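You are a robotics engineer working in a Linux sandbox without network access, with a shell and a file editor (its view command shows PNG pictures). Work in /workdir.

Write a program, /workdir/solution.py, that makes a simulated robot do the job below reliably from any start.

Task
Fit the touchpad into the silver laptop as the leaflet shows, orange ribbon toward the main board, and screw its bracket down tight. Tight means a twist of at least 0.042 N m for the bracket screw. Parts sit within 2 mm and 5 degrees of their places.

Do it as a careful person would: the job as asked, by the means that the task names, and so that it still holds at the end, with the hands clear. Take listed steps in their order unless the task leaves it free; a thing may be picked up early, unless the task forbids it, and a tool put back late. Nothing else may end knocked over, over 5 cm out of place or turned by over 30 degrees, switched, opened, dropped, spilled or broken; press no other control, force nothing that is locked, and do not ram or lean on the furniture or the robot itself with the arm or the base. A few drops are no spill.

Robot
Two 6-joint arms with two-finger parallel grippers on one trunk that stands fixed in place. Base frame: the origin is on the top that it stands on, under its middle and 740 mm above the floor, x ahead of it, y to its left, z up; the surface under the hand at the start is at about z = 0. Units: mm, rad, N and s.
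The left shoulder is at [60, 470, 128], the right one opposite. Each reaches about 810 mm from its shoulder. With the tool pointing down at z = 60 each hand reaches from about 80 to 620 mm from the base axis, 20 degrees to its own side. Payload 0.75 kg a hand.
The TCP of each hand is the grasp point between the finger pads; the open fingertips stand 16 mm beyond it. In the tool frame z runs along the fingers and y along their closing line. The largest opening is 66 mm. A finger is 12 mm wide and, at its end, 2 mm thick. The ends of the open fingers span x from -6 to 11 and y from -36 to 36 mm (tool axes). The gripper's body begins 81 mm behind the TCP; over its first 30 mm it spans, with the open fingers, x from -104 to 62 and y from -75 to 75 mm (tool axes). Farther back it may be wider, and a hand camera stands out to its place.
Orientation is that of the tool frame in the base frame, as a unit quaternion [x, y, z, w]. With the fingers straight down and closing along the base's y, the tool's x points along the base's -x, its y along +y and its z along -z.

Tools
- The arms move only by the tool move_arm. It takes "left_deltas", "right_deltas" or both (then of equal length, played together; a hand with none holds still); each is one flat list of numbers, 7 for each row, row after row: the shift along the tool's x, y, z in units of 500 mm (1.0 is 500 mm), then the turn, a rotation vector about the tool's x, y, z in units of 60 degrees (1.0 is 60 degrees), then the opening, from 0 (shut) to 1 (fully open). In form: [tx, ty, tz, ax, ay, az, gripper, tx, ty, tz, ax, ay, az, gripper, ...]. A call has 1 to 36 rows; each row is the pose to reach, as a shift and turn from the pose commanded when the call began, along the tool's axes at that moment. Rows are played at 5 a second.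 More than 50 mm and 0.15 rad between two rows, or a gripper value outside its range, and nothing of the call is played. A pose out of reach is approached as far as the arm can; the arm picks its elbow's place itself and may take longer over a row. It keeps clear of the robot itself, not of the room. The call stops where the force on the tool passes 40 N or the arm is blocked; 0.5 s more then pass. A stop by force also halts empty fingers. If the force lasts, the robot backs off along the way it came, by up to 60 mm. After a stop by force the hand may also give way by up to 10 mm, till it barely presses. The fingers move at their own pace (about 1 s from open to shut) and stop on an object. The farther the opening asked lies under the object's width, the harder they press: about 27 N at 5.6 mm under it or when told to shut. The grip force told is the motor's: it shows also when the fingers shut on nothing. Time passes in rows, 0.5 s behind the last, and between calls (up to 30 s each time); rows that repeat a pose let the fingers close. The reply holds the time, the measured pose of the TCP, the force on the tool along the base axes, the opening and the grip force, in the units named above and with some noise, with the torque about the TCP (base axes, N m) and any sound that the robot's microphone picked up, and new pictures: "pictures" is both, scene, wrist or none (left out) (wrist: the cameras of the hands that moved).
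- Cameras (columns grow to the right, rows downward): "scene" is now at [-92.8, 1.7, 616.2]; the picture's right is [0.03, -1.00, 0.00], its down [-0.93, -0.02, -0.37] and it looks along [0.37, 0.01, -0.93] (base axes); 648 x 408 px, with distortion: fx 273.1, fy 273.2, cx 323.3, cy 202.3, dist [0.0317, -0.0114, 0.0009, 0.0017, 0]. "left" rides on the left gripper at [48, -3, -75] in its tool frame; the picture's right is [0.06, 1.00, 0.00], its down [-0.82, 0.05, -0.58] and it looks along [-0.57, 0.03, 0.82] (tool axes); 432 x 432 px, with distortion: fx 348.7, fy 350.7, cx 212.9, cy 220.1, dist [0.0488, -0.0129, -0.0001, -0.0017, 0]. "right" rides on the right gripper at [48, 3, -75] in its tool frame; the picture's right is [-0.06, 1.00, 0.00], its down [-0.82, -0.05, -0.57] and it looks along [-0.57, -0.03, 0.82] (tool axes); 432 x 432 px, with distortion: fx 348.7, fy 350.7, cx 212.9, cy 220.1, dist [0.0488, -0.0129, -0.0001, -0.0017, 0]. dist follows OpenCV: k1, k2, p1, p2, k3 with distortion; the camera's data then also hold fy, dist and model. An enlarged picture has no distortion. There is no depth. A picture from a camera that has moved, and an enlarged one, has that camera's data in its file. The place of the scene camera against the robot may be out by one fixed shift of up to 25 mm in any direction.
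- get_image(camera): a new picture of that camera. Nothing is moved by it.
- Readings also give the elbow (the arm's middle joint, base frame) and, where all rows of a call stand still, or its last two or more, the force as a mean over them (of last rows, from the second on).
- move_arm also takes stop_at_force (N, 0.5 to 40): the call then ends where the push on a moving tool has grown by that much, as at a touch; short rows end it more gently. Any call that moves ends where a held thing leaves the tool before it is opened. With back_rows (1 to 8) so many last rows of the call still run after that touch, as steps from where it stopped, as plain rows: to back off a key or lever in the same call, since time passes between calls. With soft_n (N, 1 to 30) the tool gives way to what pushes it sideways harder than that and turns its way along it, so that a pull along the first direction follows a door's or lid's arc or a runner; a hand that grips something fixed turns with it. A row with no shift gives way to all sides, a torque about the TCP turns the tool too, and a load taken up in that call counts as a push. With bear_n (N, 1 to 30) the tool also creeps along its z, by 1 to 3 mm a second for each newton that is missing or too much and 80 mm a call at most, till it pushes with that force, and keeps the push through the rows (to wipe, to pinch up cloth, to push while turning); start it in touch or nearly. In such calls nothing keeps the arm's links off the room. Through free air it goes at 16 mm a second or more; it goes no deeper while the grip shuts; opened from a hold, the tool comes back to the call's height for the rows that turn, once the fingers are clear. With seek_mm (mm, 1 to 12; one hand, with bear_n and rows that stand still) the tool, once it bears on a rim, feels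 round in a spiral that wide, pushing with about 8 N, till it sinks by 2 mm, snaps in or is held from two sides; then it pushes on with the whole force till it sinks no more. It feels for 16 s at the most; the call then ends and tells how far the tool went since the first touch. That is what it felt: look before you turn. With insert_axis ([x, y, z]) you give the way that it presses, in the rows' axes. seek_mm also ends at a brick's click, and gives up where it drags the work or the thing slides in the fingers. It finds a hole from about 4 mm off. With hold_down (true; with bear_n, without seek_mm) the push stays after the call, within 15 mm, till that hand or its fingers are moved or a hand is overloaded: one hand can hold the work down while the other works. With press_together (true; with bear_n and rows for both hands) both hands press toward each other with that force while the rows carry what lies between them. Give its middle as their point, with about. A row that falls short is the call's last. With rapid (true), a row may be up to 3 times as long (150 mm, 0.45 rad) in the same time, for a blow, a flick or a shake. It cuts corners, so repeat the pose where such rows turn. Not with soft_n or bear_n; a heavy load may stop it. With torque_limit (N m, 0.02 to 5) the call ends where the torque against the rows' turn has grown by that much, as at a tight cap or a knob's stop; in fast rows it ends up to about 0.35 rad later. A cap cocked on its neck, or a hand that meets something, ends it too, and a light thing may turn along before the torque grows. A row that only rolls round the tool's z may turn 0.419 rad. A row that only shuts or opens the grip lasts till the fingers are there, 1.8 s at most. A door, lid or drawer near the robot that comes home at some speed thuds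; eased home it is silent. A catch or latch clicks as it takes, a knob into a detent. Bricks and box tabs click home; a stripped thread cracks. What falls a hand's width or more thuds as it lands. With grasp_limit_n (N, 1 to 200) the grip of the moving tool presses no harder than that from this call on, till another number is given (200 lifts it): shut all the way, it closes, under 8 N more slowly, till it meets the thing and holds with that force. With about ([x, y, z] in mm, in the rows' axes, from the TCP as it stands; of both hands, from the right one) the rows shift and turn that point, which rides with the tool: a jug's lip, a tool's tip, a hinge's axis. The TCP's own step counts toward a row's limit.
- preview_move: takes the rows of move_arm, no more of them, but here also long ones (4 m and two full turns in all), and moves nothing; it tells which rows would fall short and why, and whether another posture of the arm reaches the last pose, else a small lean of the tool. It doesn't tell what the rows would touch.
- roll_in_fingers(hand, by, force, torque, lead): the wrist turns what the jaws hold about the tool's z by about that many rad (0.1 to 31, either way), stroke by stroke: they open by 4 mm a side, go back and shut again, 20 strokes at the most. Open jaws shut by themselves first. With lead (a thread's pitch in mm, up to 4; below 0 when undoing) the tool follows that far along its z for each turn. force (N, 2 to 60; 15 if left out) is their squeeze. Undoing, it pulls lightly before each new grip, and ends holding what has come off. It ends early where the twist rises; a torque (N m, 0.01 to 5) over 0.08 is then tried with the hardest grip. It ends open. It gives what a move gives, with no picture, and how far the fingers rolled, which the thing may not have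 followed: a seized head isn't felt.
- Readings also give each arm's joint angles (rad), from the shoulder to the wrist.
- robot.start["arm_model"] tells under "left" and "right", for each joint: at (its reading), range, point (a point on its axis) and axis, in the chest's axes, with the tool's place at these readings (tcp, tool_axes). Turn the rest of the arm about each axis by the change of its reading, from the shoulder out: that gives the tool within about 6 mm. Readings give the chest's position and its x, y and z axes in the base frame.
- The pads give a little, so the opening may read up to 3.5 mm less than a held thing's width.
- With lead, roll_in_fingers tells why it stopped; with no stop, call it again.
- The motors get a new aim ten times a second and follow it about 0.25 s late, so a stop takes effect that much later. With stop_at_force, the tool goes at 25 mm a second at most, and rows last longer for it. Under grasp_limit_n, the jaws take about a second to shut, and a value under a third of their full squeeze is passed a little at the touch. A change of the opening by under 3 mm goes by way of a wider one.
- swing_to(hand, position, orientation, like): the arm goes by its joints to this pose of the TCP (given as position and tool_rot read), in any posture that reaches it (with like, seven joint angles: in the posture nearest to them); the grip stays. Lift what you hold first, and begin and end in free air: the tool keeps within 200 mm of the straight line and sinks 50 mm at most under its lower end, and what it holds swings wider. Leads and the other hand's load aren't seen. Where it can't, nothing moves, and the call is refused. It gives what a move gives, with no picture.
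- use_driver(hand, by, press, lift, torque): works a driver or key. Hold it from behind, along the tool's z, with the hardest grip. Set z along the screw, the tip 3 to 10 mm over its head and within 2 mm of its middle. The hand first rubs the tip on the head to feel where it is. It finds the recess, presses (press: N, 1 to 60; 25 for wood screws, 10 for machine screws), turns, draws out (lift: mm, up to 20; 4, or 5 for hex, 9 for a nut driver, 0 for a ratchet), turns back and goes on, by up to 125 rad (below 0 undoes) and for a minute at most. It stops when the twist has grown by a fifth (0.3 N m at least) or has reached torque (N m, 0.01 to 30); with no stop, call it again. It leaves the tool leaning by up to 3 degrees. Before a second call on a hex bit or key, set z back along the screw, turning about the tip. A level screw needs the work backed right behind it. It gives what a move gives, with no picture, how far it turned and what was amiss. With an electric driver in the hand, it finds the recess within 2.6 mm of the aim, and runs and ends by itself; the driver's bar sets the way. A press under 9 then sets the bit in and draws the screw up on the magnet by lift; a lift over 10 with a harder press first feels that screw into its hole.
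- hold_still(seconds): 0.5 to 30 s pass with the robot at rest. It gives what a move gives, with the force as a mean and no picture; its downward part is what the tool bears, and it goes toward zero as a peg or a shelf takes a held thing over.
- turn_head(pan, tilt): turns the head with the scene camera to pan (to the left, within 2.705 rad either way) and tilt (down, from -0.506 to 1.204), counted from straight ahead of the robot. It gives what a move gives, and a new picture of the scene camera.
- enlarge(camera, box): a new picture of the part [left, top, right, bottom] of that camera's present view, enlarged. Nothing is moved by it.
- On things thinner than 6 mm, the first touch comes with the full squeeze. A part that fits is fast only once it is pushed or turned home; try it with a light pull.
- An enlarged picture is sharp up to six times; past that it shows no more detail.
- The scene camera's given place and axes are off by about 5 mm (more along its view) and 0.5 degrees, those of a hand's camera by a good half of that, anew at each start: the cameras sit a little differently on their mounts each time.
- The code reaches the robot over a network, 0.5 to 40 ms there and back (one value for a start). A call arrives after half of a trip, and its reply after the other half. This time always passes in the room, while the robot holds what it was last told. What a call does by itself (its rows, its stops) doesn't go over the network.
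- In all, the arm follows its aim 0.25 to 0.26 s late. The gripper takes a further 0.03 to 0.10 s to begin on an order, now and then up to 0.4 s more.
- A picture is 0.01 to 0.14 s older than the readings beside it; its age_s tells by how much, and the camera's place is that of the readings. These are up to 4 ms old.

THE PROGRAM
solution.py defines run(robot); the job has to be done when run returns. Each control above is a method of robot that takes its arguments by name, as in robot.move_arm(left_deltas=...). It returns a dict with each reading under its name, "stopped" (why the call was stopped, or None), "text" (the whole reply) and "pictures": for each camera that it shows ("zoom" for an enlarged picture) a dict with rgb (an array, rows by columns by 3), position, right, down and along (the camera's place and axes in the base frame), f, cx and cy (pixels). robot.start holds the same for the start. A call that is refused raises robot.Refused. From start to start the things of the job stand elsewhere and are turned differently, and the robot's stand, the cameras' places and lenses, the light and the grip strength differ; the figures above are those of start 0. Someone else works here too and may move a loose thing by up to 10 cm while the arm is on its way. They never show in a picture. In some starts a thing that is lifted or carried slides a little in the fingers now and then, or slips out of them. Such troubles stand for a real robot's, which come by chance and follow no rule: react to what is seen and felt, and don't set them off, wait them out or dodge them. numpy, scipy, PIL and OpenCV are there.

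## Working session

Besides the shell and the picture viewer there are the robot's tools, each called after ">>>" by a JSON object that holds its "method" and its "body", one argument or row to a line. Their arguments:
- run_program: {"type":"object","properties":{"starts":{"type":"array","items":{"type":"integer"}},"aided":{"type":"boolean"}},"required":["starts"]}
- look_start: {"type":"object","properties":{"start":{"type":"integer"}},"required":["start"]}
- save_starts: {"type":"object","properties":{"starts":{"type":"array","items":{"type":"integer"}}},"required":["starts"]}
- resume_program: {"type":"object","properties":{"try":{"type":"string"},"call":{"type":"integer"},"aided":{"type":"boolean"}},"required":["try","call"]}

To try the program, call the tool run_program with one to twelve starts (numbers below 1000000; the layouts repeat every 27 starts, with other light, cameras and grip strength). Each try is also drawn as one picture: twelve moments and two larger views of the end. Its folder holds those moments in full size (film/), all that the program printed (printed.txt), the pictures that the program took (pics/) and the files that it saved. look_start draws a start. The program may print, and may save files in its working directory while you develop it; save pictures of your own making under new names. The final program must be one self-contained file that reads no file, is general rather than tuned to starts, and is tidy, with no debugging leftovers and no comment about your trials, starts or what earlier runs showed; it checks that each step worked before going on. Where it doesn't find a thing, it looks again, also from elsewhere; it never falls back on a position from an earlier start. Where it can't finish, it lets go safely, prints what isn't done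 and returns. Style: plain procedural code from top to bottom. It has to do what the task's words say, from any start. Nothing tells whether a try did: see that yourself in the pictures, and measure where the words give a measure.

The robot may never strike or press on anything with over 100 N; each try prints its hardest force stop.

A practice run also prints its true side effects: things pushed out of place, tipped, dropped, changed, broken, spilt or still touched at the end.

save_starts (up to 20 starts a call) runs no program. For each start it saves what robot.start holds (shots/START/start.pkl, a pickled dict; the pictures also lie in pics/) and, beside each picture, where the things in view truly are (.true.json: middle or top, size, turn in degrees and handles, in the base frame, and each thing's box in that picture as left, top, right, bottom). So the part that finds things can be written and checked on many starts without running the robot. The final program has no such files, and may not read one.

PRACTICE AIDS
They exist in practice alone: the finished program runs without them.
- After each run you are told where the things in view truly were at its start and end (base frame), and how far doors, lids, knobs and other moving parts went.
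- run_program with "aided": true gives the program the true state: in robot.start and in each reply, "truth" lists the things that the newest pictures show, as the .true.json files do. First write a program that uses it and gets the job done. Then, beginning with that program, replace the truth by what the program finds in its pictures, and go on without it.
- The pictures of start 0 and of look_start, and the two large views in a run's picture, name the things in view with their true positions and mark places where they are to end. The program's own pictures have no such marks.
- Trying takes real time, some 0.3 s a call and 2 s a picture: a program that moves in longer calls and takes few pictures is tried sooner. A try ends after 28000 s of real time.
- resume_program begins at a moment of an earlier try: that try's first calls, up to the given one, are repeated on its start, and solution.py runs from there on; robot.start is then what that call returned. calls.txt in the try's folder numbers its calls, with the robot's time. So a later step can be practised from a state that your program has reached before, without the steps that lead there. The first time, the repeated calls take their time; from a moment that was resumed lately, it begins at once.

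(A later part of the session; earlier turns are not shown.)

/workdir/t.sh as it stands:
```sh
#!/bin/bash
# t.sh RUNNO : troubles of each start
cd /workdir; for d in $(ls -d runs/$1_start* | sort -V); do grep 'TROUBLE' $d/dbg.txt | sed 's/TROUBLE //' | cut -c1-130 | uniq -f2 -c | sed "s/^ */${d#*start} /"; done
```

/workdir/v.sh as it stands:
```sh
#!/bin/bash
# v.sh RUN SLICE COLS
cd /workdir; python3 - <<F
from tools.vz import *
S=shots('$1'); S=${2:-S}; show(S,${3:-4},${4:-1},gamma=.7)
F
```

```bash
cd /workdir; cat src/e_shapes.py src/f_look.py src/g_find.py src/h_travel.py
```

```text
# ---------------------------------------------------------------- the shapes of the things
#
# Each thing's x runs along it, and its y toward the main board where it belongs in the laptop. Its origin is the
# middle of its top face; the seat's is the middle of its floor.

POSTS = [(-58, -14.05), (58, 14.05), (-58, 14.05), (58, -14.05)]
POST_TOP = 4.55
RACK_HOLES = [32.2 * k for k in (-1.5, -0.5, 0.5, 1.5)]
RACK_TO_HEAD = 8.8
SCREW_LENGTH = 8.2
HEAD_HEIGHT = 3.8
DRIVER_LENGTH = 136.0
TUBE_TOP = 38.0

# Round bodies, as (height, radius) pairs.
CAP = [(-14, 8.0), (-12, 8.5), (-3, 8.5), (0, 6.0)]
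HANDLE = [(-67, 9.7), (-14, 9.7)]
COLLAR = [(-86, 3.8), (-78, 6.95), (-67, 6.95)]
SHAFT = [(6, 2.15), (50, 2.15)]
BLADE = [(0, 1.28), (1.4, 2.15), (6, 2.15)]
FOOT = [(-8, 34.3), (0, 34.3)]
TUBE = [(0, 12), (90, 12)]


def round_body(profile, count=32):
    return np.vstack([circle(0, 0, z, radius, ANY, count=count)[:, :3] for z, radius in profile])


def laptop_outline():
    """What stays in sight of the laptop when the parts are in: the ribbon's lead and the main board's edge."""
    return np.vstack([rectangle(-6, 6, 29.55, 58, 0.2, WARM),
                      line((-90, 58.08, 0.2), (-8, 58.08, 0.2), -LIGHT, step=3),
                      line((8, 58.08, 0.2), (90, 58.08, 0.2), -LIGHT, step=3)])


def posts_outline():
    return np.vstack([laptop_outline()] + [circle(x, y, POST_TOP, 4.15, WARM, POST_TOP) for x, y in POSTS])


def seat_outline():
    return np.vstack([posts_outline(), rectangle(-48, 48, -27, 27, 0, -LIGHT, cut=9.2)])


def pad_outline():
    board = np.vstack([rectangle(-47.5, 47.5, -26.5, 26.5, 0, GREEN, cut=2.1),
                       rectangle(-28.55, 40.28, -21.54, 21.32, 0, LIGHT, cut=1.1),
                       rectangle(-27.69, 39.42, -20.68, 20.46, 0, -LIGHT, cut=1.1)])
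    ribbon = [line((-9.1, 26, 0.2), (-9.1, 22, 0.2), WARM, step=0.7),
              line((9.1, 22, 0.2), (9.1, 26, 0.2), WARM, step=0.7),
              line((8, 26.6, 0.2), (-8, 26.6, 0.2), WARM, step=0.7),
              line((-10, 14.37, 0.2), (10, 14.37, 0.2), LIGHT, step=0.7)]
    return np.vstack([board[(np.abs(board[:, 0]) > 13) | (board[:, 1] < 0)], *ribbon])


def bracket_outline(colour):
    ends = rectangle(-64, 64, -20, 20, 0, colour, 1.2)
    windows = [circle(x, 0, 0, 9.13, colour, 1.2, 36, True) for x in (-26, 0, 26)]
    holes = [circle(x, y, 0, 2.0, colour, 1.2, 16, True) for x, y in POSTS]
    return np.vstack([ends[np.abs(ends[:, 0]) > 46], *windows, *holes])


def hole_outline():
    """The brass post, as it shows through a hole of the bracket."""
    return circle(0, 0, -0.4, 2.2, -BRASS, 0.5, 48, True)


def rack_outline(screws):
    heads = [moved(head_outline(24), at(x, 0, RACK_TO_HEAD)) for x in screws]
    return np.vstack([rectangle(-65, 65, -20, 20, 0, WARM, 9), *heads])


def head_outline(count=48):
    return circle(0, 0, -0.7, 3.27, -LIGHT, HEAD_HEIGHT - 0.7, count)


def held_head_outline():
    outline = head_outline(96)
    return outline[np.abs(outline[:, 1]) < 2.5]


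def collar_outline(eye):
    outline = silhouette(round_body(COLLAR, 96), eye, WARM, [round_body(HANDLE)], 0.3)
    return outline[outline[:, 2] < -82]


def driver_outline(eye):
    return np.vstack([silhouette(round_body(CAP, 48), eye, WARM),
                      silhouette(round_body(COLLAR, 64), eye, WARM, [round_body(HANDLE)])])


def bit_outline(eye):
    """The two crossed blades and the shaft above them, about the screwdriver's end."""
    blade = np.vstack([box(radius, 0.46, z, z) for z, radius in BLADE])
    bodies = [blade, blade[:, [1, 0, 2]], round_body(SHAFT)]
    outline = np.vstack([silhouette(body, eye, -LIGHT, bodies[:k] + bodies[k + 1:], step)
                         for k, (body, step) in enumerate(zip(bodies, (0.15, 0.15, 1)))])
    return outline[outline[:, 2] < 20]


def stand_outline(eye):
    return silhouette(round_body(FOOT, 64), eye, -GREEN, [round_body(TUBE)], 3)


def socket_outline():
    return circle(0, 0, 0, 2.65, -LIGHT, count=48)


def finger_outline(width):
    """The edges of both fingers, about the point between their tips."""
    edges = [((8.52, -0.14, -0.11), (-1.2, -0.14, -0.03), (0, -1, 0.3)),
             ((-1.55, -0.14, -0.03), (-11.73, 2.6, -30), (-1, -1, 0)),
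             ((8.52, -0.14, -0.11), (8.52, 1.43, -0.11), (1, 0, 0)),
             ((8.52, 1.43, -0.11), (12.47, 10.39, -20), (1, 0, 0))]
    finger = []
    for a, b, out in edges:
        finger.append(line(a, b, -LIGHT, step=0.7))
        finger[-1][:, 6:9] = out
    finger = np.vstack(finger)
    finger[:, 1] += width / 2
    return np.vstack([finger, finger * np.r_[np.tile((1, -1, 1), 3), np.ones(4)]])


def finger_body(width, side):
    corners = np.array([(-1.6, -0.2, 0), (8.6, -0.2, 0), (8.6, 1.5, 0), (-1.6, 1.5, 0),
                        (-27, 6, -75), (24, 6, -75), (24, 36, -75), (-27, 36, -75)])
    return (corners + (0, width / 2, 0)) * (1, side, 1)


def box(x, y, z0, z1):
    return np.array([(i * x, j * y, z) for i in (-1, 1) for j in (-1, 1) for z in (z0, z1)], float)


# ---------------------------------------------------------------- looking with a hand's camera

FREE = [30, 30, 30, 0.15, 0.15, 0.3]
LEVEL = [30, 30, 0.3, 0.004, 0.004, 0.3]
LYING = [30, 30, 5, 0.003, 0.003, 0.3]
UPRIGHT = [30, 30, 5, 0.015, 0.015, 0.001]
FROM_AFAR = [60, 60, 40, 0.01, 0.01, 0.3]


def zoom_box(lens, camera, points, margin=6.0):
    """The part of a camera's picture that holds the points, with the picture's proportions."""
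    size = np.array(lens["rgb"].shape[1::-1], float)
    if points is None:
        return [0, 0, int(size[0]), int(size[1])]
    pixels = project(dict(lens, pose=camera), points)[0]
    low, high = np.clip(pixels.min(0) - margin, 0, size), np.clip(pixels.max(0) + margin, 0, size)
    span = size * np.clip(((high - low) / size).max(), 1 / 6, 1)
    corner = np.clip((low + high - span) / 2, 0, size - span)
    return [int(round(v)) for v in (*corner, *(corner + span))]


def eye(arm):
    return tip(arm) @ arm["mount"]


def look(arm, points=None, fingers=False):
    """A view from the hand, enlarged round the points. The fingers are masked out unless they are asked for."""
    send(arm, [arm["aim"]])
    reply = arm["robot"].enlarge(camera=arm["hand"], box=zoom_box(arm["lens"], eye(arm), points))
    view = make_view(reply["pictures"]["zoom"], eye(arm))
    for side in () if fingers else (-1, 1):
        hide(view, apply(tip(arm), finger_body(arm["width"], side)), 1 + view["f"] / 250)
    return view


def find_fingers(arm):
    """Corrects the camera's place on the hand from where it sees the fingertips. Tells whether it saw them."""
    view, outline, here = look(arm, fingers=True), finger_outline(arm["width"]), tip(arm)
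    T, score = max((search(view, outline, here @ at(z=z), 9, [0], 0.3) for z in range(-8, 9, 2)),
                   key=lambda found: found[1])
    T, share, _ = fit([(view, outline)], T, [3, 3, 3, 0.005, 0.005, 0.005], 1.5, here)
    dbg('fingers', score, share, gap(np.eye(4), inv(here) @ T) * DEG); shot('fingers', view, [(outline, T)])  # DBG
    if share > 0.8:
        arm["mount"] = inv(T) @ view["pose"]
    return share > 0.8


def correct(arm, seen, known, information, loose):
    """Corrects the arm's offsets so that a thing that was seen at one pose lies at its known one.

    Of a loose thing only the height is known, and that it lies level. Gives the change of the hand's pose."""
    before = tip(arm)
    slope = np.c_[jacobian_at(arm, seen[:3, 3]) @ offset_basis(arm, arm["angles"]), np.eye(6)[:, :3]]
    axes = np.kron(np.eye(2), seen[:3, :3])
    noise = axes @ inv(information) @ axes.T + np.diag(np.square([0.2, 0.2, 0.2, 0.002, 0.002, 0.002]))
    noise += loose * np.diag([1e6, 1e6, 0.1, 0, 0, 10])
    spread = arm["offset_spread"] + np.diag(np.square([0.0005] * 8 + [0.1] * 3))
    gain = spread @ slope.T @ inv(slope @ spread @ slope.T + noise)
    arm["offset"] = arm["offset"] + gain @ gap(seen, known)
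    arm["offset_spread"] = spread - gain @ slope @ spread
    return tip(arm) @ inv(before)


def outline_in(view, thing, T):
    """A thing's outline; that of a round thing depends on where it is seen from."""
    outline = thing["outline"]
    return outline(apply(inv(T), view["pose"][:3, 3])) if callable(outline) else outline


def yaws_within(turn, step):
    return np.linspace(-turn, turn, 2 * round(turn / step) + 1)


def locate(thing, view, radius=0.0, turn=0.0, slack=None, heights=(0,)):
    """Finds a thing in a view, within a radius and turn of its pose. Keeps the new pose and tells if it is there."""
    T, score = thing["pose"], 1.0
    if radius:
        yaws, cell = yaws_within(min(turn, thing["turn"]), 0.07), thing["cell"] * np.interp(radius, (8, 60), (1, 2))
        T, score = max((search(view, outline_in(view, thing, T), at(z=z) @ T, radius, yaws, cell) for z in heights),
                       key=lambda found: found[1])
    prior = T
    for reach in (5, 2):
        sights = [(view, outline_in(view, thing, T))]
        T, share, information = fit(sights, T, slack or thing["slack"], reach * thing["cell"], prior)
    dbg('locate', thing['name'], score, share, gap(thing['pose'], T) * DEG, '@', T[:3, 3]); shot(thing['name'], view, [(sights[0][1], T)])  # DBG
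    if share < 0.6 or (radius > 10 and score < 0.12):
        return False
    thing.update(pose=T, share=share, information=information)
    return True


def locate_in_hand(arm, view, radius=0.0, slack=None):
    """Measures anew how the held thing lies in the fingers. Tells whether it was seen."""
    thing = arm["holds"]
    thing["pose"] = tip(arm) @ thing["held"]
    seen = locate(thing, view, slack=slack) or (radius and locate(thing, view, radius, slack=slack))
    thing["held"] = inv(tip(arm)) @ thing["pose"]
    return seen


def sight(arm, thing, view, radius=4.0, turn=0.0, loose=True):
    """Locates a thing that lies level at a known height, and corrects the arm's offsets by it."""
    known = thing["pose"]
    if not locate(thing, view, radius, turn, FREE):
        return False
    for _ in range(1 if loose else 2):
        seen = thing["pose"]
        change = correct(arm, seen, level(seen, thing["z"]) if loose else known, thing["information"], loose)
        view["pose"], thing["pose"] = change @ view["pose"], change @ seen
    T = fit([(view, thing["outline"])], thing["pose"], LEVEL, 1, level(thing["pose"], thing["z"]))[0]
    dbg('   after', gap(thing['pose'], T) * DEG, arm['offset'][:8] * 57.3, arm['offset'][8:])  # DBG
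    thing["pose"] = level(T, thing["z"]) if loose else known
    return True


# ---------------------------------------------------------------- finding things on the table


def make_thing(name, outline, z, side, turn=np.pi, cell=1.0, slack=FREE):
    """A thing whose origin stands z above the table and that looks the same after twice the turn.

    Until it is found, its pose only tells on which side of the table the search begins."""
    return dict(name=name, outline=outline, z=z, pose=at(170, 300 * side, z), turn=turn, cell=cell, slack=slack)


def scene_view(robot, head, points):
    picture = robot.enlarge(camera="scene", box=zoom_box(head, camera_pose(head), points))["pictures"]["zoom"]
    return make_view(picture, camera_pose(picture))


def survey(robot, thing):
    """Searches the table tile by tile with the head's camera. Gives a close view of the thing, or None."""
    tiles = [at(x, y, thing["z"]) for x in (90, 310) for y in (-480, -240, 0, 240, 480)]
    tiles.sort(key=lambda tile: apart(tile, thing["pose"]))
    for pan in (0, 0.5, -0.5):
        head = robot.turn_head(pan=pan, tilt=1.2)["pictures"]["scene"]
        for tile in tiles:
            view = scene_view(robot, head, apply(tile, box(190, 190, 0, 0)))
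            T, score = search(view, outline_in(view, thing, tile), tile, 130, yaws_within(thing["turn"], 0.09), 2.0)
            dbg('tile', thing['name'], tile[:2, 3], score, T[:2, 3], yaw_of(T) * 57.3); shot('tile ' + thing['name'], view, [(outline_in(view, thing, T), T)])  # DBG
            if score < 0.25:
                continue
            if thing["turn"] < np.pi and np.sin(yaw_of(T)) > 0:
                T = T @ at(yaw=np.pi)
            view = scene_view(robot, head, apply(T, 1.2 * outline_in(view, thing, T)[:, :3]))
            found = dict(thing, pose=T)
            if locate(found, view, 12, 0.1, FROM_AFAR):
                thing.update(pose=level(found["pose"], thing["z"]), seen=found["pose"])
                return view
    return None


# ---------------------------------------------------------------- getting to a thing


def driver_gap(job, arm, T):
    """How far the hand at pose T stays from the screwdriver in its stand."""
    if arm["holds"] is job["driver"]:
        return np.inf
    half = arm["opening"] / 2
    hand = [((-13, -half - 14, -30), (15, half + 14, 0)), ((-27, -half - 36, -96), (25, half + 36, -30)),
            ((-25, -75, -250), (25, 75, -96)), ((-104, -24, -250), (62, 24, -80))]
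    axis = apply(inv(T) @ job["stand"]["pose"], np.outer(np.linspace(0, DRIVER_LENGTH, 18), (0, 0, 1)))
    return min(np.linalg.norm(axis - np.clip(axis, *corners), axis=1).min() for corners in hand) - 10


def travel(job, arm, goal, height=50):
    """Goes up, across and down to a pose: at the given height, or as much higher as the screwdriver needs."""
    while height < 175:
        poses = line_of_poses(arm, raised(tip(arm), height), raised(goal, height), 100)
        if min(driver_gap(job, arm, T) for T in poses) > 25:
            break
        height += 20
    for T in (raised(tip(arm), height), raised(goal, height), goal):
        if norm(gap(tip(arm), T) * np.repeat([1, 100], 3)) > 3:
            need(move(arm, T) or apart(tip(arm), T) < 5, f"the {arm['hand']} arm was stopped on its way")


def rest(job, arm):
    """Takes an arm out of the head camera's view and out of the other arm's way."""
    side = np.sign(arm["chain"]["points"][0, 1])
    move(arm, raised(tip(arm), 180))
    arm["opening"] = OPEN
    travel(job, arm, over(at(290, 300 * side, 260), yaw=-0.6 * side), 180)


def find(job, thing):
    """Finds a thing with the head's camera; of the rack it also counts the screws."""
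    view = survey(job["robot"], thing)
    need(view is not None, f"the {thing['name']} was not found")
    if thing is job["rack"]:
        heads = {x: dict(job["screw"], pose=thing["seen"] @ at(x, 0, RACK_TO_HEAD)) for x in RACK_HOLES}
        stock_rack(thing, [x for x, head in heads.items() if locate(head, view)])


def stock_rack(rack, screws):
    rack.update(screws=screws, outline=rack_outline(screws))


def reach_for(job, arm, thing, grasps, height):
    """Brings the hand to a height above a thing, and follows the thing if it is no longer where it was.

    grasps(arm, thing) lists poses of the hand in the thing's frame; gives the first that the arm has room for."""
    for _ in range(4):
        before = thing["pose"]
        for grasp in grasps(arm, thing):
            way_down = [at(z=z) @ before @ grasp for z in (height, height / 2, 0)]
            clear = thing is job["stand"] or min(driver_gap(job, arm, T) for T in way_down) > 12
            if clear and reaches(arm, way_down):
                break
        else:
            raise Trouble(f"the {thing['name']} lies where the arm can't take it")
        dbg('grasp', thing['name'], (before @ grasp)[:3, 3], angles_for(arm, before @ grasp, arm['angles'])[5], tilt_of(grasp))  # DBG
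        travel(job, arm, way_down[0])
        view = look(arm)
        if not locate(thing, view, 15, 0.1) and not locate(thing, view, 120, np.pi, heights=(-8, 0, 8)):
            opening = arm["opening"]
            rest(job, arm)
            find(job, thing)
            arm["opening"] = opening
        elif apart(before, thing["pose"]) < 15 and norm(gap(before, thing["pose"])[3:]) < 0.15:
            return grasp
    raise Trouble(f"the hand's camera did not find the {thing['name']}")


def calibrate(job, arm):
    """Learns the arm's offsets and its camera's place from views of the laptop and of its own fingertips."""
    seat = job["seat"]
    side, yaw = (1, np.pi) if arm["hand"] == "right" else (-1, 0)
    lost = f"the {arm['hand']} hand's camera did not find the laptop"
    arm["opening"] = OPEN
    travel(job, arm, over(seat["pose"], 20 * side, 0, 120, yaw), 190)
    if not sight(arm, seat, look(arm), 75, 0.2, False):
        rest(job, arm)
        find(job, seat)
        raise Trouble(lost)
    arm["opening"] = 58
    travel(job, arm, over(seat["pose"], 105 * side, 8, 17, yaw))
    need(find_fingers(arm), f"the {arm['hand']} hand's camera did not find its fingers")
    arm["offset_spread"] += np.diag(np.square([0.003] * 8 + [4] * 3))
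    sight(arm, seat, look(arm), 8, 0, False)
    arm["opening"] = OPEN
    move(arm, over(seat["pose"], 30 * side, 0, 50, yaw))
    need(sight(arm, seat, look(arm), 8, 0, False), lost)
```

```bash
cd /workdir; cat src/i_parts.py src/j_screws.py src/k_driver.py src/w_run.py src/x_dbg.py src/x_exp.py exp/half.py
```

```text
# ---------------------------------------------------------------- the touchpad and the bracket


def part_grasps(arm, part):
    """Across the part: at its middle if possible, else toward its far end, with the hand leaning outward."""
    return [over(at(), shift, 0, -part["depth"], 0, lean)
            for shift, lean in ((3.7, 0), (14, 0), (24, 0), (14, 0.2), (24, 0.2), (30, 0.35), (30, 0.5))]


def take_part(job, part):
    arm = job["left"]
    arm["opening"] = OPEN
    grasp = reach_for(job, arm, part, part_grasps, 80)
    for height, speed in ((22, 150), (0, 30)):
        move(arm, part["pose"] @ at(z=height) @ grasp, speed)
        need(locate(part, look(arm), 4), f"the {part['name']} was gone when the hand came down")
    settle(arm, part["pose"] @ grasp, 1.5, 0.7, 0.02, tries=8)
    grab(arm, part)
    part["outline"] = part["later_outline"]
    move(arm, at(z=25) @ tip(arm), 60)


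def check_part(job, part):
    """Looks at a part in the laptop. Tells whether it lies flat in its place."""
    arm, seat = job["left"], job["seat"]
    arm["opening"] = OPEN
    move(arm, over(seat["pose"], -30, 0, 50))
    view = look(arm)
    laptop = dict(seat, outline=part["around"])
    need(locate(part, view, 8, 0.1), f"the {part['name']} was not seen in the laptop")
    need(locate(laptop, view, 4, slack=[20, 20, 0.5, 0.003, 0.003, 0.02]), "the laptop was not seen")
    miss = gap(at(z=part["top"]), inv(laptop["pose"]) @ part["pose"])
    dbg('PLACED', part['name'], miss * DEG, tr(part['name'], 'laptop'))  # DBG
    return norm(miss[:2]) < 1.5 and abs(miss[2]) < 1.0 and np.abs(miss[3:]).max() < 0.025


def fit_part(job, part):
    arm, seat = job["left"], job["seat"]
    if not arm["holds"]:
        take_part(job, part)
    for height in (18, 9):
        goal = seat["pose"] @ at(z=part["top"] + height) @ inv(part["held"])
        travel(job, arm, goal, 45 if apart(tip(arm), goal) > 15 else 0)
        view = look(arm)
        need(locate_in_hand(arm, view, 15), f"the {part['name']} was not seen in the fingers")
        hide(view, apply(part["pose"], part["body"]), 3)
        need(locate(seat, view, 4, slack=[20, 20, 0.3, 0.003, 0.003, 0.01]), "the seat was not seen")
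        seat["pose"] = level(seat["pose"], seat["z"])
    goal = seat["pose"] @ at(z=part["top"]) @ inv(part["held"])
    settle(arm, at(z=7) @ goal, 0.6, 1.5, point=part["held"][:3, 3])
    for height in (3, 0, -0.7):
        move(arm, at(z=height) @ goal, 10)
        dbg('lower', height, gap(goal, tip(arm)) * DEG, arm['force'])  # DBG
    release(arm, part["width"] + 9)
    move(arm, at(z=25) @ goal, 40)
    need(check_part(job, part), f"the {part['name']} does not lie flat in its place")
    seat["outline"] = part["around"]


# ---------------------------------------------------------------- setting the screws by hand

STROKE = 2.8
PITCH = 0.5
STARTED = 5.7
SEATED = 3.05
PINCH = over(at(), 2.0, 0, 0.35 - HEAD_HEIGHT)


def screw_grasps(arm, rack):
    """At each screw left in the rack. The arm wavers toward its shoulder, so the fingers best close that way."""
    turns = [(turn, 0) for turn in (1.57, -1.57, 1.2, -1.2, 2, -2, 0.8, -0.8, 2.4, -2.4, 0, 0.4, -0.4, 2.8, -2.8)]
    leans = [(0, lean) for lean in (0.08, -0.08, 0.16, -0.16, 0.24, -0.24)]
    return [at(x, 0, RACK_TO_HEAD, bearing(arm, rack["pose"] @ at(x)) - yaw_of(rack["pose"]) + turn)
            @ pose(turn=(0, lean, 0)) @ PINCH for turn, lean in turns + leans for x in rack["screws"]]


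def pinch(arm, screw, grasp):
    """Grips a screw by the whole height of its head, and evenly from both sides, since it tips over otherwise."""
    goal = screw["pose"] @ grasp
    arm["opening"] = 12
    tap(arm, goal, at(), -1.5, 0)
    for _ in range(8):
        settle(arm, goal, 0.45, 0.2, 0.02, tries=15)
        grip(arm, 0)
        miss = apply(inv(goal), tip(arm)[:3, 3])
        dbg('pinch', arm['width'], miss, near('screw', tip(arm)))  # DBG
        shot('in', look(arm, apply(tip(arm) @ at(5), box(12, 12, 0, 0)), fingers=True), [(held_head_outline(), screw['pose'])])  # DBG
        if abs(arm["width"] - screw["width"]) < 0.45 and (np.abs(miss) < (1.5, 0.6, 0.35)).all():
            return hold(arm, screw)
        grip(arm, 10)
    grip(arm, 16)
    raise Trouble("the fingers did not get hold of the screw")


def beside_seat(job, arm, height):
    """A pose with room for the hand to turn, from which it gets to the rack without nearing the trunk."""
    place = job["seat"]["pose"] @ at(110, 30, height)
    return over(at(*place[:3, 3], bearing(arm, place)))


def take_screw(job):
    arm, rack, screw = job["right"], job["rack"], job["screw"]
    arm["opening"] = 40
    if apart(tip(arm), job["seat"]["pose"]) < 100:
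        travel(job, arm, beside_seat(job, arm, 60))
    need(rack["screws"], "no screw is left in the rack")
    grasp = reach_for(job, arm, rack, screw_grasps, 70)
    x = min(rack["screws"], key=lambda x: abs(x - grasp[0, 3]))
    place = at(x, 0, RACK_TO_HEAD, yaw_of(grasp) + np.pi)
    arm["opening"] = 16
    move(arm, rack["pose"] @ at(z=12) @ grasp, 80)
    view = look(arm, apply(rack["pose"] @ place, box(24, 24, -8, 0)))
    seen = locate(rack, view, 4, slack=[5, 5, 1, 0.005, 0.005, 0.01])
    screw.update(pose=rack["pose"] @ place, outline=head_outline())
    if not seen or not locate(screw, view):
        rest(job, arm)
        find(job, rack)
        raise Trouble("the screw was gone when the hand came down")
    ridge = rack["pose"] @ at(-15 * np.sign(x), 0, -HEAD_HEIGHT) @ place
    arm["opening"] = 3
    top = feel(arm, over(level(ridge, ridge[2, 3])), at(3.5)) + HEAD_HEIGHT
    screw["pose"] = level(along_sight(screw["pose"], view, top), top)
    pinch(arm, screw, inv(place) @ grasp)
    screw["outline"] = held_head_outline()
    stock_rack(rack, [other for other in rack["screws"] if other != x])
    move(arm, at(z=12) @ tip(arm), 20)
    travel(job, arm, beside_seat(job, arm, 30), 35)


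def over_post(job, post, height):
    """The frame at a height above one of the bracket's holes, turned so that the wrist has a full stroke ahead."""
    place = job["bracket"]["pose"] @ at(*post, height)
    return at(*place[:3, 3], bearing(job["right"], place) + STROKE)


def beside(job, place, distance):
    """A place on the bracket, from which the arm gets to the given one without swinging its shoulder."""
    way = distance * at(yaw=bearing(job["right"], place))[:3, 0]
    return min((pose(side * way) @ place for side in (-1, 1)), key=lambda T: apart(T, job["bracket"]["pose"]))


def sight_post(job, post, height):
    """Locates the bracket, and a screw's head at a height over one of its holes. Tells whether one stands there."""
    screw, bracket = job["screw"], job["bracket"]
    job["right"]["opening"] = OPEN
    view = look(job["right"], apply(over_post(job, post, 0), box(36, 36, 0, 0)))
    need(locate(bracket, view, 8, slack=LEVEL), "the bracket was not seen")
    bracket["pose"] = level(bracket["pose"], bracket["z"])
    screw.update(pose=over_post(job, post, height), outline=head_outline())
    seen = locate(screw, view, 6)
    dbg('STARTED', seen, gap(over_post(job, post, height), screw['pose'])[:2], tr('screw', 'laptop'))  # DBG
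    return seen and apart(screw["pose"], over_post(job, post, 0)) < 1.5


def start_screw(job, post):
    """Sets a screw into a hole of the bracket and gives it its first turn."""
    arm, screw, hole = job["right"], job["screw"], job["hole"]
    if not arm["holds"]:
        take_screw(job)
    hole["pose"] = over_post(job, post, 0)
    goal = hole["pose"] @ at(8, 0, SCREW_LENGTH + 14) @ inv(screw["held"])
    travel(job, arm, goal, 35 if apart(tip(arm), goal) > 20 else 0)
    view = look(arm, apply(tip(arm) @ at(10), box(14, 14, 0, 0)), fingers=True)
    locate_in_hand(arm, view, slack=[2, 0.01, 0.1, 0.001, 0.001, 0.001])
    dbg('held', screw['held'][:3, 3], near('screw', tip(arm)))  # DBG
    need(locate(hole, view, 7), "the bracket's hole was not seen")
    end = end_in_hand(arm)
    mouth = along_sight(hole["pose"], view, feel(arm, beside(job, hole["pose"], 6), end))
    need(sink(arm, mouth, end, 0.7, 2.0), "the screw did not go into its hole")
    shot('in', look(arm, apply(tip(arm) @ at(5), box(12, 12, 0, 0)), fingers=True), [(screw['outline'], tip(arm) @ screw['held'])])  # DBG
    dbg('sunk', near('screw', tip(arm)))  # DBG
    twist(arm, arm["angles"][5] + 4.7, screw["held"][:3, 3], mouth)
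    dbg('rolled', gap(mouth, tip(arm) @ end)[:3], tilt_of(tip(arm)) * 57.3, arm['force'], arm['width'], arm['angles'][5], near('screw', tip(arm)))  # DBG
    shot('rolled', look(arm, apply(tip(arm) @ at(5), box(12, 12, 0, 0)), fingers=True), [(screw['outline'], tip(arm) @ screw['held'])])  # DBG
    release(arm, 15)
    move(arm, at(z=14) @ tip(arm), 30)
    need(sight_post(job, post, STARTED), "the screw does not stand in its hole")


# ---------------------------------------------------------------- the screwdriver

SNUG = 0.04
TIGHT = 0.085
PRESS = 9.0
BIT = at(z=-DRIVER_LENGTH)
PALM = 92.5


def driver_grasps(arm, stand):
    """From above, with the fingers closing toward the shoulder: the way that the hand gives when its palm lands."""
    yaws = bearing(arm, stand["pose"]) - yaw_of(stand["pose"]) + np.array([1.6, -1.6, 2.4, 0])
    return [over(at(), 0, 0, DRIVER_LENGTH - PALM, yaw) for yaw in yaws]


def sight_driver(job, radius):
    driver = job["driver"]
    view = look(job["right"], apply(driver["pose"], box(14, 14, -90, 4)))
    need(locate(driver, view, radius), "the screwdriver was not seen in its stand")


def take_driver(job):
    """Takes it with its cap against the palm, so that it neither slides nor swings when it is pressed."""
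    arm, driver, stand = job["right"], job["driver"], job["stand"]
    arm["opening"] = 44
    grasp = reach_for(job, arm, stand, driver_grasps, PALM + 25)
    yaw = yaw_of(stand["pose"] @ grasp) + np.pi
    driver.update(pose=at(*stand["pose"][:3, 3], yaw) @ inv(BIT), outline=driver_outline)
    for radius, height in ((8, 42), (3, 8)):
        sight_driver(job, radius)
        goal = over(at(*driver["pose"][:3, 3], yaw), z=-PALM)
        move(arm, at(z=height) @ goal, 60)
    settle(arm, at(z=5) @ goal, 0.5, 1.5, 0.008, point=(0, 0, -PALM), tries=12)
    for push in (0, 2, 4, 6):
        move(arm, at(z=-push) @ goal, 15, learn=False)
        dbg('palm', push, gap(goal, tip(arm)) * DEG, arm['force'])  # DBG
        if gap(goal, tip(arm))[2] + push > 1.5:
            break
    grab(arm, driver)
    driver.update(held=over(at(z=-PALM)), outline=collar_outline)
    move(arm, at(z=TUBE_TOP + 20) @ goal, 40, learn=False)


def look_past_bit(arm):
    """Follows the screwdriver's small swing about its cap. Gives a view of the bit and of what lies under it."""
    driver = arm["holds"]
    view = look(arm, apply(tip(arm) @ driver["held"] @ BIT, box(12, 12, -16, 64)), fingers=True)
    seen = locate_in_hand(arm, view, slack=[0.01, 0.01, 0.01, 0.1, 0.1, 0.001])
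    need(seen, "the screwdriver was not seen in the fingers")
    dbg('bit', (driver['held'] @ BIT)[:3, 3], driver['held'][:3, 3])  # DBG
    return view


def find_bit(job):
    """Measures where the bit is in the hand. It is shiny, and shows well only against the laptop's plain floor."""
    arm, driver = job["right"], job["driver"]
    for distance, turn in ((85, 2.0), (95, 0.7), (85, -0.7), (110, -2.0), (110, STROKE)):
        goal = over_post(job, (distance, 0), 30) @ at(yaw=turn - STROKE) @ inv(end_in_hand(arm))
        travel(job, arm, goal, goal[2, 3])
        view, fits = look_past_bit(arm), []
        for yaw in np.arange(6) * np.pi / 12:
            bit = make_thing("bit", bit_outline, 0, 0, 0, 0.12, [3, 3, 0.01, 0.02, 0.02, 0.15])
            bit["pose"] = driver["pose"] @ BIT @ at(yaw=yaw)
            fits += [bit] * locate(bit, view, 6)
        bit = max(fits, key=lambda found: found["share"], default=None)
        if bit and bit["share"] > 0.88:
            x, y, _ = apply(inv(driver["pose"] @ BIT), bit["pose"][:3, 3])
            collar = BIT @ at(z=54)
            driver["held"] = driver["held"] @ collar @ pose(turn=(y / 54, -x / 54, 0)) @ inv(collar)
            dbg('FOUND BIT', bit['share'], (driver['held'] @ BIT)[:3, 3], driver['held'][:3, 3])  # DBG
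            return
    raise Trouble("the screwdriver's bit was not seen")


def sight_under_bit(arm, thing, radius):
    """Locates a thing that lies under the bit. Gives the view."""
    view = look_past_bit(arm)
    hide(view, apply(arm["holds"]["pose"] @ BIT, round_body(BLADE + SHAFT)))
    need(locate(thing, view, radius), f"the {thing['name']} was not seen under the bit")
    return view


def hover(arm, place):
    """The hand's pose with the bit over a place, just far enough aside for the camera to see past it."""
    return place @ at(3, 0, 13) @ inv(end_in_hand(arm))


def drive_screw(job, post):
    """Runs a screw down in fast strokes until it is snug, then turns it slowly until it is tight."""
    arm, screw, bracket = job["right"], job["screw"], job["bracket"]
    if not arm["holds"]:
        take_driver(job)
    find_bit(job)
    screw.update(pose=over_post(job, post, STARTED), outline=head_outline())
    travel(job, arm, hover(arm, screw["pose"]), 0)
    floor, top, snug = None, None, False
    for _ in range(16):
        move(arm, hover(arm, screw["pose"]), learn=False)
        view = sight_under_bit(arm, screw, 7)
        bracket["pose"][:2, 3] += gap(over_post(job, post, 0), screw["pose"])[:2]
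        end = end_in_hand(arm)
        floor = floor or feel(arm, beside(job, level(screw["pose"], bracket["z"]), 9), end)
        top = top or feel(arm, beside(job, screw["pose"], 2.4), end)
        head = screw["pose"] = along_sight(screw["pose"], view, top)
        stopped = False
        if sink(arm, head, end, 0.4, 1.5, 8):
            press(arm, PRESS)
            dbg('pressed', gap(head, tip(arm) @ end)[:3], arm['force'], tilt_of(tip(arm)) * 57.3)  # DBG
            roll(arm, STROKE, 0.1 if snug else 0.41, torque_limit=TIGHT if snug else SNUG)
            stopped = "torque" in (arm["reply"]["stopped"] or "")
            top = None if stopped else max(floor + SEATED, top - PITCH * STROKE / np.pi)
        else:
            top = None
        height = (tip(arm) @ end)[2, 3] - floor
        dbg('STROKE', head[2, 3] - floor, gap(head, tip(arm) @ end)[:2], height, arm['force'], tilt_of(tip(arm)) * 57.3, arm['angles'][5], stopped, arm['reply']['right_moment'][2], arm['width'], near('screw', head))  # DBG
        move(arm, at(z=18) @ tip(arm), 40, learn=False)
        roll(arm, -STROKE)
        if stopped and snug:
            need(height < 2.0, "a screw turns hard before its head is down")
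            return
        snug = snug or stopped
    raise Trouble("a screw does not get tight")


def put_driver_back(job):
    arm, driver, stand, socket = job["right"], job["driver"], job["stand"], job["socket"]
    lift = at(z=TUBE_TOP, yaw=bearing(arm, stand["pose"]) + 1.6)
    for height, radius in ((45, 110), (0, 8)):
        goal = at(z=height) @ hover(arm, at(*stand["pose"][:3, 3]) @ lift)
        travel(job, arm, goal, goal[2, 3])
        need(locate(stand, look(arm), radius), "the screwdriver's stand was not seen")
    socket["pose"] = at(*stand["pose"][:3, 3]) @ lift
    view = sight_under_bit(arm, socket, 4)
    end = end_in_hand(arm)
    mouth = along_sight(socket["pose"], view, feel(arm, beside(job, socket["pose"], 7), end))
    need(sink(arm, mouth, end, 2, 2.5), "the screwdriver did not go into its stand")
    goal = at(z=-TUBE_TOP) @ mouth @ inv(driver["held"] @ BIT)
    for height in (28, 1):
        move(arm, at(z=height) @ goal, 20, learn=False)
        dbg('lower', height, gap(goal, tip(arm)) * DEG, arm['force'])  # DBG
        need(gap(goal, tip(arm))[2] < height + 5, "the screwdriver did not go into its stand")
    release(arm, 44)
    driver["outline"] = driver_outline
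    move(arm, at(z=PALM + 25) @ goal, 60)
    sight_driver(job, 6)


# ---------------------------------------------------------------- the job


def make_job(robot):
    pad = make_thing("touchpad", pad_outline(), 16, 1)
    pad.update(width=53, depth=3.8, top=4.2, body=box(48, 27, -4, 0), later_outline=pad_outline(),
               around=posts_outline())
    bracket = make_thing("bracket", bracket_outline(LIGHT), 13.2, 1, np.pi / 2)
    bracket.update(width=39, depth=0, top=5.3, body=box(64, 20, -4, 8), later_outline=bracket_outline(ANY),
                   around=laptop_outline())
    screw = make_thing("screw", head_outline(), 0, -1, 0, 0.3, [5, 5, 0.1, 0.001, 0.001, 0.001])
    driver = make_thing("screwdriver", driver_outline, 0, -1, 0, 0.6, UPRIGHT)
    return dict(robot=robot, left=make_arm(robot, "left"), right=make_arm(robot, "right"), pad=pad, bracket=bracket,
                seat=make_thing("laptop", seat_outline(), 9.3, 0),
                rack=make_thing("screw rack", rack_outline([]), 9, -1, np.pi / 2, slack=LYING),
                stand=make_thing("screwdriver's stand", stand_outline, 8, -1, 0, slack=UPRIGHT),
                hole=dict(screw, name="hole", outline=hole_outline()),
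                socket=dict(screw, name="socket", outline=socket_outline()),
                screw=dict(screw, width=5.7, length=SCREW_LENGTH),
                driver=dict(driver, width=12.3, length=DRIVER_LENGTH))


def look_round(job):
    for hand in ("left", "right"):
        rest(job, job[hand])
    for name in ("seat", "stand", "pad", "bracket"):
        find(job, job[name])


def change_hands(job):
    """The left hand makes room, and the right one learns its offsets over the fitted bracket."""
    seat, bracket = job["seat"], job["bracket"]
    rest(job, job["left"])
    for name in ("stand", "rack"):
        find(job, job[name])
    bracket.update(pose=seat["pose"] @ at(z=bracket["top"]), z=seat["z"] + bracket["top"])
    seat["outline"] = np.vstack([laptop_outline(), moved(bracket["outline"], at(z=bracket["top"]))])
    calibrate(job, job["right"])


def run(robot):
    robot = Spy(robot)  # DBG
    job = make_job(robot)
    TAG['job'] = job  # DBG
    steps = [("find the things", look_round), ("measure the left arm", calibrate, job["left"]),
             ("fit the touchpad", fit_part, job["pad"]), ("fit the bracket", fit_part, job["bracket"]),
             ("measure the right arm", change_hands)]
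    for name, step in (("set", start_screw), ("tighten", drive_screw)):
        steps += [(f"{name} screw {k + 1}", step, post) for k, post in enumerate(POSTS)]
    steps += [("put the screwdriver back", put_driver_back), ("take the hand clear", rest, job["right"])]
    for k, (name, step, *arguments) in enumerate(steps):
        dbg('STEP', name, round(_tm.time() - TAG['t0']))  # DBG
        for _ in range(4):
            try:
                step(job, *arguments)
                break
            except (Trouble, robot.Refused) as trouble:
                dbg('TROUBLE', name, trouble)  # DBG
                why = trouble
        else:
            print(f"Stopped, because {why}. Not done: " + ", ".join(step[0] for step in steps[k:]) + ".")
            return
    print("The touchpad and its bracket are in, and the four screws are tight.")
import pickle as _pk, time as _tm
TAG={'tag':None,'n':0,'t0':_tm.time(),'state':{},'arms':{}}
class Spy:
    def __init__(s,robot):
        s._r=robot; s.start=robot.start; s.Refused=robot.Refused; s._log('start',{},robot.start)
    def _log(s,name,kw,r):
        TAG['state'].update({k:v for k,v in r.items() if k not in('pictures','truth','text','arm_model')})
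        if 'truth' in r: TAG['truth']=r['truth']
        d=dict(r); d['what']=('zoom '+kw['camera']) if name=='enlarge' else name; d['kw']=kw; d['tag']=TAG['tag']; d['state']=dict(TAG['state']); d['n']=TAG['n']; d.setdefault('pictures',{})
        d['arms']={h:{k:v for k,v in a.items() if k not in('robot','reply','lens','holds')} for h,a in TAG['arms'].items()}
        d['holds']={h:a['holds'] and a['holds']['name'] for h,a in TAG['arms'].items()}
        if TAG.get('job'): d['job']={k:{a:b for a,b in t.items() if a not in('outline','later_outline','around','information','body')} if isinstance(t,dict) else t for k,t in TAG['job'].items() if k not in('robot','left','right')}
        if name=='enlarge': d['pictures']={}
        if name=='start' and 'first' in TAG: d['first']=TAG['first']
        for k,t in (TAG.get('job') or {}).items():
            if isinstance(t,dict) and isinstance(t.get('outline'),np.ndarray) and TAG.setdefault('outl',{}).get(k) is not t['outline']:
                TAG['outl'][k]=t['outline']; d.setdefault('outl',{})[k]=t['outline']
        d['real']=_tm.time()-TAG['t0']
        with open('log.pkl','ab') as f: _pk.dump(d,f)
    def __getattr__(s,name):
        def call(**kw):
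            r=getattr(s._r,name)(**kw); TAG['n']+=1; s._log(name,kw,r); return r
        return call
def dbg(*a):
    with open('dbg.txt','a') as f: print('[%d %.0fs]'%(TAG['n'],TAG['state'].get('t',0)),*[np.round(x,2) if isinstance(x,(float,np.ndarray)) else x for x in a],file=f)
np.set_printoptions(suppress=True,linewidth=200)
DEG=np.array([1,1,1,57.3,57.3,57.3])
_make_arm=make_arm
def make_arm(robot,hand):
    a=_make_arm(robot,hand); TAG['arms'][hand]=a; return a

def shot(name,view,items,k=2):
    TAG['shots']=TAG.get('shots',0)+1
    with open('views.pkl','ab') as f: _pk.dump(dict(n=TAG['n'],name=name,view=dict(view,rgb=view['rgb'].round().astype('u1'),clear=np.packbits(view['clear']>0,1)),items=items),f)
def truth(name):
    return [t for t in TAG.get('truth',[]) if t['name']==name]
def near(name,T):
    L=[t for t in TAG.get('truth',[]) if t['name'].endswith(name)]
    L=sorted(L,key=lambda t:np.hypot(*(np.array(t['centre'][:2])+TAG['job']['right']['offset'][8:10]-T[:2,3])))[:1]
    return ' '.join('%s y%d t%d'%([round(v) for v in t['centre']],t['yaw'],t['tilt']) for t in L)
import re
def notes(l):
    return [x for x in l.get('text','').split('\n') if not re.match(r'(t:|left_|right_|chest|head pan|left joints allow|right joints allow)',x) and x.strip()]
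def tr(*names):
    return ' '.join('%s:%s y%d t%d'%(t['name'].split()[-1],[round(v) for v in t['centre']],t['yaw'],t['tilt']) for n in names for t in TAG.get('truth',[]) if t['name'].endswith(n))
def drive_screw(job,post): pass
def put_driver_back(job): pass
```

```bash
cd /workdir; ./t.sh 055; cat tools/vz.py tools/crop.py tools/ed.py; grep -n "PLACED" runs/055_start*/dbg.txt | sed 's/runs.055_start//; s/.dbg.txt:[0-9]*://; s/  */ /g' | cut -c1-150 | grep "^16"
```

```text
4 1 [81 75s] fit the bracket the bracket slipped out of the fingers
4 3 [137 92s] fit the bracket the bracket was not found
10 4 [153 146s] set screw 1 the right arm was stopped on its way
11 1 [167 184s] set screw 1 the screw does not stand in its hole
11 1 [183 212s] set screw 1 the screw was gone when the hand came down
11 2 [221 263s] set screw 1 the bracket's hole was not seen
12 1 [212 230s] set screw 1 the screw did not go into its hole
16 4 [97 88s] fit the bracket the bracket does not lie flat in its place
17 1 [192 177s] set screw 1 the fingers did not get hold of the screw
17 1 [207 194s] set screw 1 the screw was gone when the hand came down
17 1 [258 293s] set screw 1 the screw did not go into its hole
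17 1 [291 355s] set screw 1 the screw does not stand in its hole
26 1 [180 215s] set screw 1 the screw did not go into its hole
from tools.lg import *
def dbg(*a): pass
def shot(*a,**k): pass
DEG=np.array([1,1,1,57.3,57.3,57.3]); TAG={}
for f in sorted(glob.glob('/workdir/src/[a-w]_*.py')): exec(compile(open(f).read(),f,'exec'))
def campose(p):
    T=np.eye(4); U,_,V=np.linalg.svd(np.c_[p['right'],p['down'],p['along']]); T[:3,:3]=U@V; T[:3,3]=p['position']; return T
def draw(view,items,k=2,raw=None):
    im=np.clip(view['rgb'][:,:,::-1] if raw is None else raw[:,:,::-1],0,255).astype('u1').copy()
    e=cv2.morphologyEx(view['clear'],cv2.MORPH_GRADIENT,np.ones((2,2),'u1'))>0; im[e]=(255,128,0)
    im=cv2.resize(im,None,fx=k,fy=k,interpolation=cv2.INTER_CUBIC)
    for o,T in items:
        _,px,n,d,s=lay_out(view,o,T)
        for p,ok,dd in zip(px,s,d):
            if abs(p).max()<5000: cv2.circle(im,tuple(int(v) for v in (((p+.5)*k-.5)*8).round()),8,((0,0,255) if dd<1 else (0,255,255)) if ok else (255,0,255),-1,cv2.LINE_AA,3)
    return im
from scipy.optimize import least_squares
def bundle(views,Ts,build,par,free,rounds=3,span=3,slack=[30]*3+[.2]*3,priors=None,reach=0.5,minshare=.5):
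    par=dict(par)
    for r in range(rounds):
        H=np.zeros((len(free),)*2); g=np.zeros(len(free)); allr=[]
        for i,v in enumerate(views):
            vs=v if isinstance(v,list) else [v]
            pr=None if priors is None else priors[i]
            Ts[i],sh,_=fit([(v,build(par,v)) for v in vs],Ts[i],slack,reach,pr)
            if sh<minshare: continue
            A=[np.zeros((6,len(free)))];B=[np.diag(2/np.array(slack))];R=[np.zeros(6) if pr is None else 2*gap(np.eye(4),inv(Ts[i])@pr)/slack]
            for v in vs:
                o=build(par,v); os_=[build({**par,k:par[k]+1e-4},v) for k in free]
                pts,px,n,d,s=lay_out(v,o,Ts[i])
                sc=v['f']/np.median(project(v,apply(Ts[i],pts))[1])
                off=find_edges(v,px,n,o[:,9:12],max(span,span*sc/6)); ok=s&np.isfinite(off)&(d<2.5)
                sg=np.hypot(max(.35,.04*sc)*span/3,d)[ok]; res=off[ok]/sg; w=1/np.sqrt(1+(res/2)**2)/sg
                def dv(P,T): return ((project(v,apply(T,P))[0]-px)*n).sum(1)[ok]
                A.append(np.array([dv(pts+(q[:,:3]-o[:,:3] if len(q)==len(o) else 0),Ts[i])/1e-4 for q in os_]).T*w[:,None])
                B.append(np.array([dv(pts,Ts[i]@pose(e[:3],e[3:]))/1e-5 for e in np.eye(6)*1e-5]).T*w[:,None]); R.append(off[ok]*w); allr.append(off[ok])
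            A,B,R=np.vstack(A),np.vstack(B),np.concatenate(R)
            Q=np.linalg.qr(B)[0]; A-=Q@(Q.T@A); H+=A.T@A; g+=A.T@R
        H+=np.eye(len(free)); dlt=np.linalg.solve(H,g)
        for k,x in zip(free,dlt): par[k]+=x
    sd=np.sqrt(np.diag(np.linalg.inv(H)))
    print('mad px %.3f'%np.median(np.abs(np.concatenate(allr))),' '.join(f'{k}={par[k]:.2f}({s:.2f})' for k,s in zip(free,sd)))
    return par
def tool(s,h):
    return pose(s[h+'_position'],Rot.from_quat(s[h+'_tool_rot']).as_rotvec())
def fuse(ch,s,h):
    q=np.array(s[h+'_joint angles'])[JOINTS]; T,J=forward(ch,q); w=1/np.array([.06]*3+[.0008]*3)
    A=np.vstack([J*w[:,None],np.eye(6)/.0006]); return q+np.linalg.lstsq(A,np.r_[gap(T,tool(s,h))*w,np.zeros(6)],rcond=None)[0],J,q
def table(L,ch,h):
    D=[]
    for l in L:
        if h+'_position' not in l: continue
        q,J,qr=fuse(ch,l,h); C=np.eye(4);C[:3,3],C[:3,:3]=l['cmd'][h]; qc=backward(ch,C,q)
        D.append((np.full(6,l['t']),qc,q,J.T@np.r_[np.array(l[h+'_wrist_force'])/1000,l[h+'_moment']],qr))
    return np.array(D)

def shots(run):
    S=[]
    with open(glob.glob(f'/workdir/runs/{run}/views.pkl')[0],'rb') as f:
        while True:
            try: s=pickle.load(f)
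            except Exception: break
            v=s['view']; v['rgb']=v['rgb'].astype('f4'); v['clear']=np.unpackbits(v['clear'],1)[:,:v['rgb'].shape[1]]*np.uint8(255); S.append(s)
    return S
def show(S,cols=4,k=1,out='/tmp/a.png',marks=True,gamma=1):
    ims=[]
    for s in S:
        im=draw(s['view'],s['items'] if marks else [],k,255*(s['view']['rgb']/255)**gamma); cv2.putText(im,f"{s['n']} {s['name']}",(4,16),0,.55,(0,255,255),1); ims.append(im)
    mont(ims,out,cols)
import re
def notes(l):
    return [x for x in l.get('text','').split('\n') if not re.match(r'(t:|left_|right_|chest|head pan|left joints allow|right joints allow)',x) and x.strip()]
def trace(run,h,a,b,point=(0,0,0)):
    L=load(run)
    for i in range(a,min(b+1,len(L)-1)):
        l=L[i]
        if l['what']!='move_arm' or h+'_deltas' not in l['kw']: continue
        A=L[i+1]['arms'][h]; A0=l['arms'][h]; T=tip(A)
        print(l['n'],l['t'],len(l['kw'][h+'_deltas'])//7,np.round(apply(T,point),2),'tilt',np.round(T[:2,2]*57.3,2),'dq',np.round((A['angles']-A0['angles'])*1000,1),'lag',np.round((backward(A['chain'],A['aim'],A['angles'])-A['angles'])*1000,1)[:5],'m',np.round(A0['lag'][:4].ravel()*1000,1))
from tools.vz import *
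def crops(S,r=30,k=5,cols=5,out='/tmp/a.png',gamma=.6,idx=-1,marks=True):
    ims=[]
    for s in S:
        v=s['view']; c=project(v,s['items'][idx][1][:3,3])[0]
        im=draw(v,s['items'] if marks else [],k,255*(v['rgb']/255)**gamma)
        im=cv2.getRectSubPix(im,(2*r*k,2*r*k),tuple(float(x) for x in (c+.5)*k-.5)); cv2.putText(im,f"{s['n']} {s['name']}",(4,16),0,.55,(0,255,255),1); ims.append(im)
    mont(ims,out,cols)
def sub(f,*pairs):
    f='/workdir/src/'+f if not f.startswith('/') else f
    s=open(f).read()
    for a,b in zip(pairs[::2],pairs[1::2]):
        assert s.count(a)==1,(s.count(a),a)
        s=s.replace(a,b)
    open(f,'w').write(s)
def redef(f,name,text):
    import re
    f='/workdir/src/'+f; s=open(f).read(); a=s.index('def '+name+'(')
    m=re.search(r'\n(?=[^\s)])',s[a:]); b=a+m.end() if m else len(s)
    open(f,'w').write(s[:a]+(text.strip('\n')+'\n\n\n' if text else '')+s[b:])
16[61 55s] PLACED touchpad [ 0.02 -0.03 0.07 0.22 0.06 -0.23] touchpad:[139, 30, 11] y-90 t0 laptop:[208, 30, 10] y-90 t0
16[97 88s] PLACED bracket [-0.7 -0.34 1.33 0.02 0.38 -0.08] bracket:[139, 30, 18] y-90 t0 laptop:[208, 30, 10] y-90 t0
16[124 110s] PLACED bracket [-0.53 -0.34 1.26 0.04 0.34 0.01] bracket:[139, 30, 18] y-90 t0 laptop:[208, 30, 10] y-90 t0
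16[152 134s] PLACED bracket [-0.36 -0.09 1.28 0.01 0.35 -0.07] bracket:[139, 30, 18] y-90 t0 laptop:[208, 30, 10] y-90 t0
16[187 161s] PLACED bracket [-0.65 -0.35 1.23 0.12 0.34 0.01] bracket:[139, 30, 18] y-90 t0 laptop:[208, 30, 10] y-90 t0
```

```bash
cd /workdir; grep -n "PLACED br" runs/05[35]_start*/dbg.txt | sed 's/runs.05._start//; s/.dbg.txt:[0-9]*:.*PLACED bracket//; s/  */ /g' | cut -c1-80; ./v.sh 055_start16 '[s for s in S if s["n"]==97]' 2 2
```

```text
0 [ 0.52 -0.11 0.14 0.21 0.08 0.03] bracket:[139, 30, 18] y-90 t0 laptop:[208, 3
1 [ 0.14 0.13 0.26 0.27 -0.01 0.02] bracket:[139, 30, 18] y-90 t0 laptop:[208, 3
2 [0.44 0.22 0.32 0.12 0.1 0. ] bracket:[139, 30, 18] y-90 t0 laptop:[208, 30, 1
3 [ 0.27 0.15 -0.43 0.51 -0.18 0.07] bracket:[139, 30, 18] y-90 t0 laptop:[208, 
4 [-0.56 -0.27 1.21 -0.15 0.32 0.03] bracket:[139, 30, 18] y-90 t0 laptop:[208, 
4 [ 0.16 0.08 0.72 -0.08 0.21 0.06] bracket:[139, 30, 18] y-90 t0 laptop:[208, 3
5 [ 0.33 -0.29 0.31 0.18 -0.02 -0.03] bracket:[139, 30, 18] y-90 t0 laptop:[208,
6 [ 0.56 0.11 -0.44 0.32 -0.06 0.3 ] bracket:[139, 30, 18] y-90 t0 laptop:[208, 
7 [ 0.45 -0.35 0.44 -0.14 0.05 -0.05] bracket:[139, 30, 18] y-90 t0 laptop:[208,
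8 [ 0.05 -0.35 0.99 -0.05 0.1 -0.09] bracket:[139, 30, 18] y-90 t0 laptop:[208, 
9 [ 0.25 -0.3 0.44 0.29 0.2 -0.06] bracket:[139, 30, 18] y-90 t0 laptop:[208, 30
1 [0.01 0.01 0.27 0.15 0.14 0.22] bracket:[139, 30, 18] y-90 t0 laptop:[208, 30,
10 [ 0.24 -0.4 -0.35 0.29 -0.24 0.12] bracket:[139, 30, 18] y-90 t0 laptop:[208,
11 [ 0.68 -0.47 -0.27 0.1 -0.55 0.14] bracket:[139, 30, 18] y-90 t0 laptop:[208,
12 [ 0.39 -0.17 0.63 -0.2 -0.02 0.07] bracket:[139, 30, 18] y-90 t0 laptop:[208,
13 [ 0.72 0.12 -0.18 0.16 0.03 0.17] bracket:[139, 30, 18] y-90 t0 laptop:[208, 
14 [ 0.68 -0.25 0.1 -0.24 -0.33 0.25] bracket:[139, 30, 18] y-90 t0 laptop:[208,
15 [ 0.68 -0.15 -0.09 0.1 -0.21 0.08] bracket:[139, 30, 18] y-90 t0 laptop:[208,
16 [-0.7 -0.34 1.33 0.02 0.38 -0.08] bracket:[139, 30, 18] y-90 t0 laptop:[208, 
16 [-0.53 -0.34 1.26 0.04 0.34 0.01] bracket:[139, 30, 18] y-90 t0 laptop:[208, 
16 [-0.36 -0.09 1.28 0.01 0.35 -0.07] bracket:[139, 30, 18] y-90 t0 laptop:[208,
16 [-0.65 -0.35 1.23 0.12 0.34 0.01] bracket:[139, 30, 18] y-90 t0 laptop:[208, 
17 [ 0.09 0. 0.07 -0.03 -0.22 0.07] bracket:[139, 30, 18] y-90 t0 laptop:[208, 3
21 [ 0.1 0.26 0.85 0.18 0.3 -0.08] bracket:[139, 30, 18] y-90 t0 laptop:[208, 30
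26 [ 0.42 -0.26 -0.65 0.37 -0.35 0.11] bracket:[139, 30, 18] y-90 t0 laptop:[208
```

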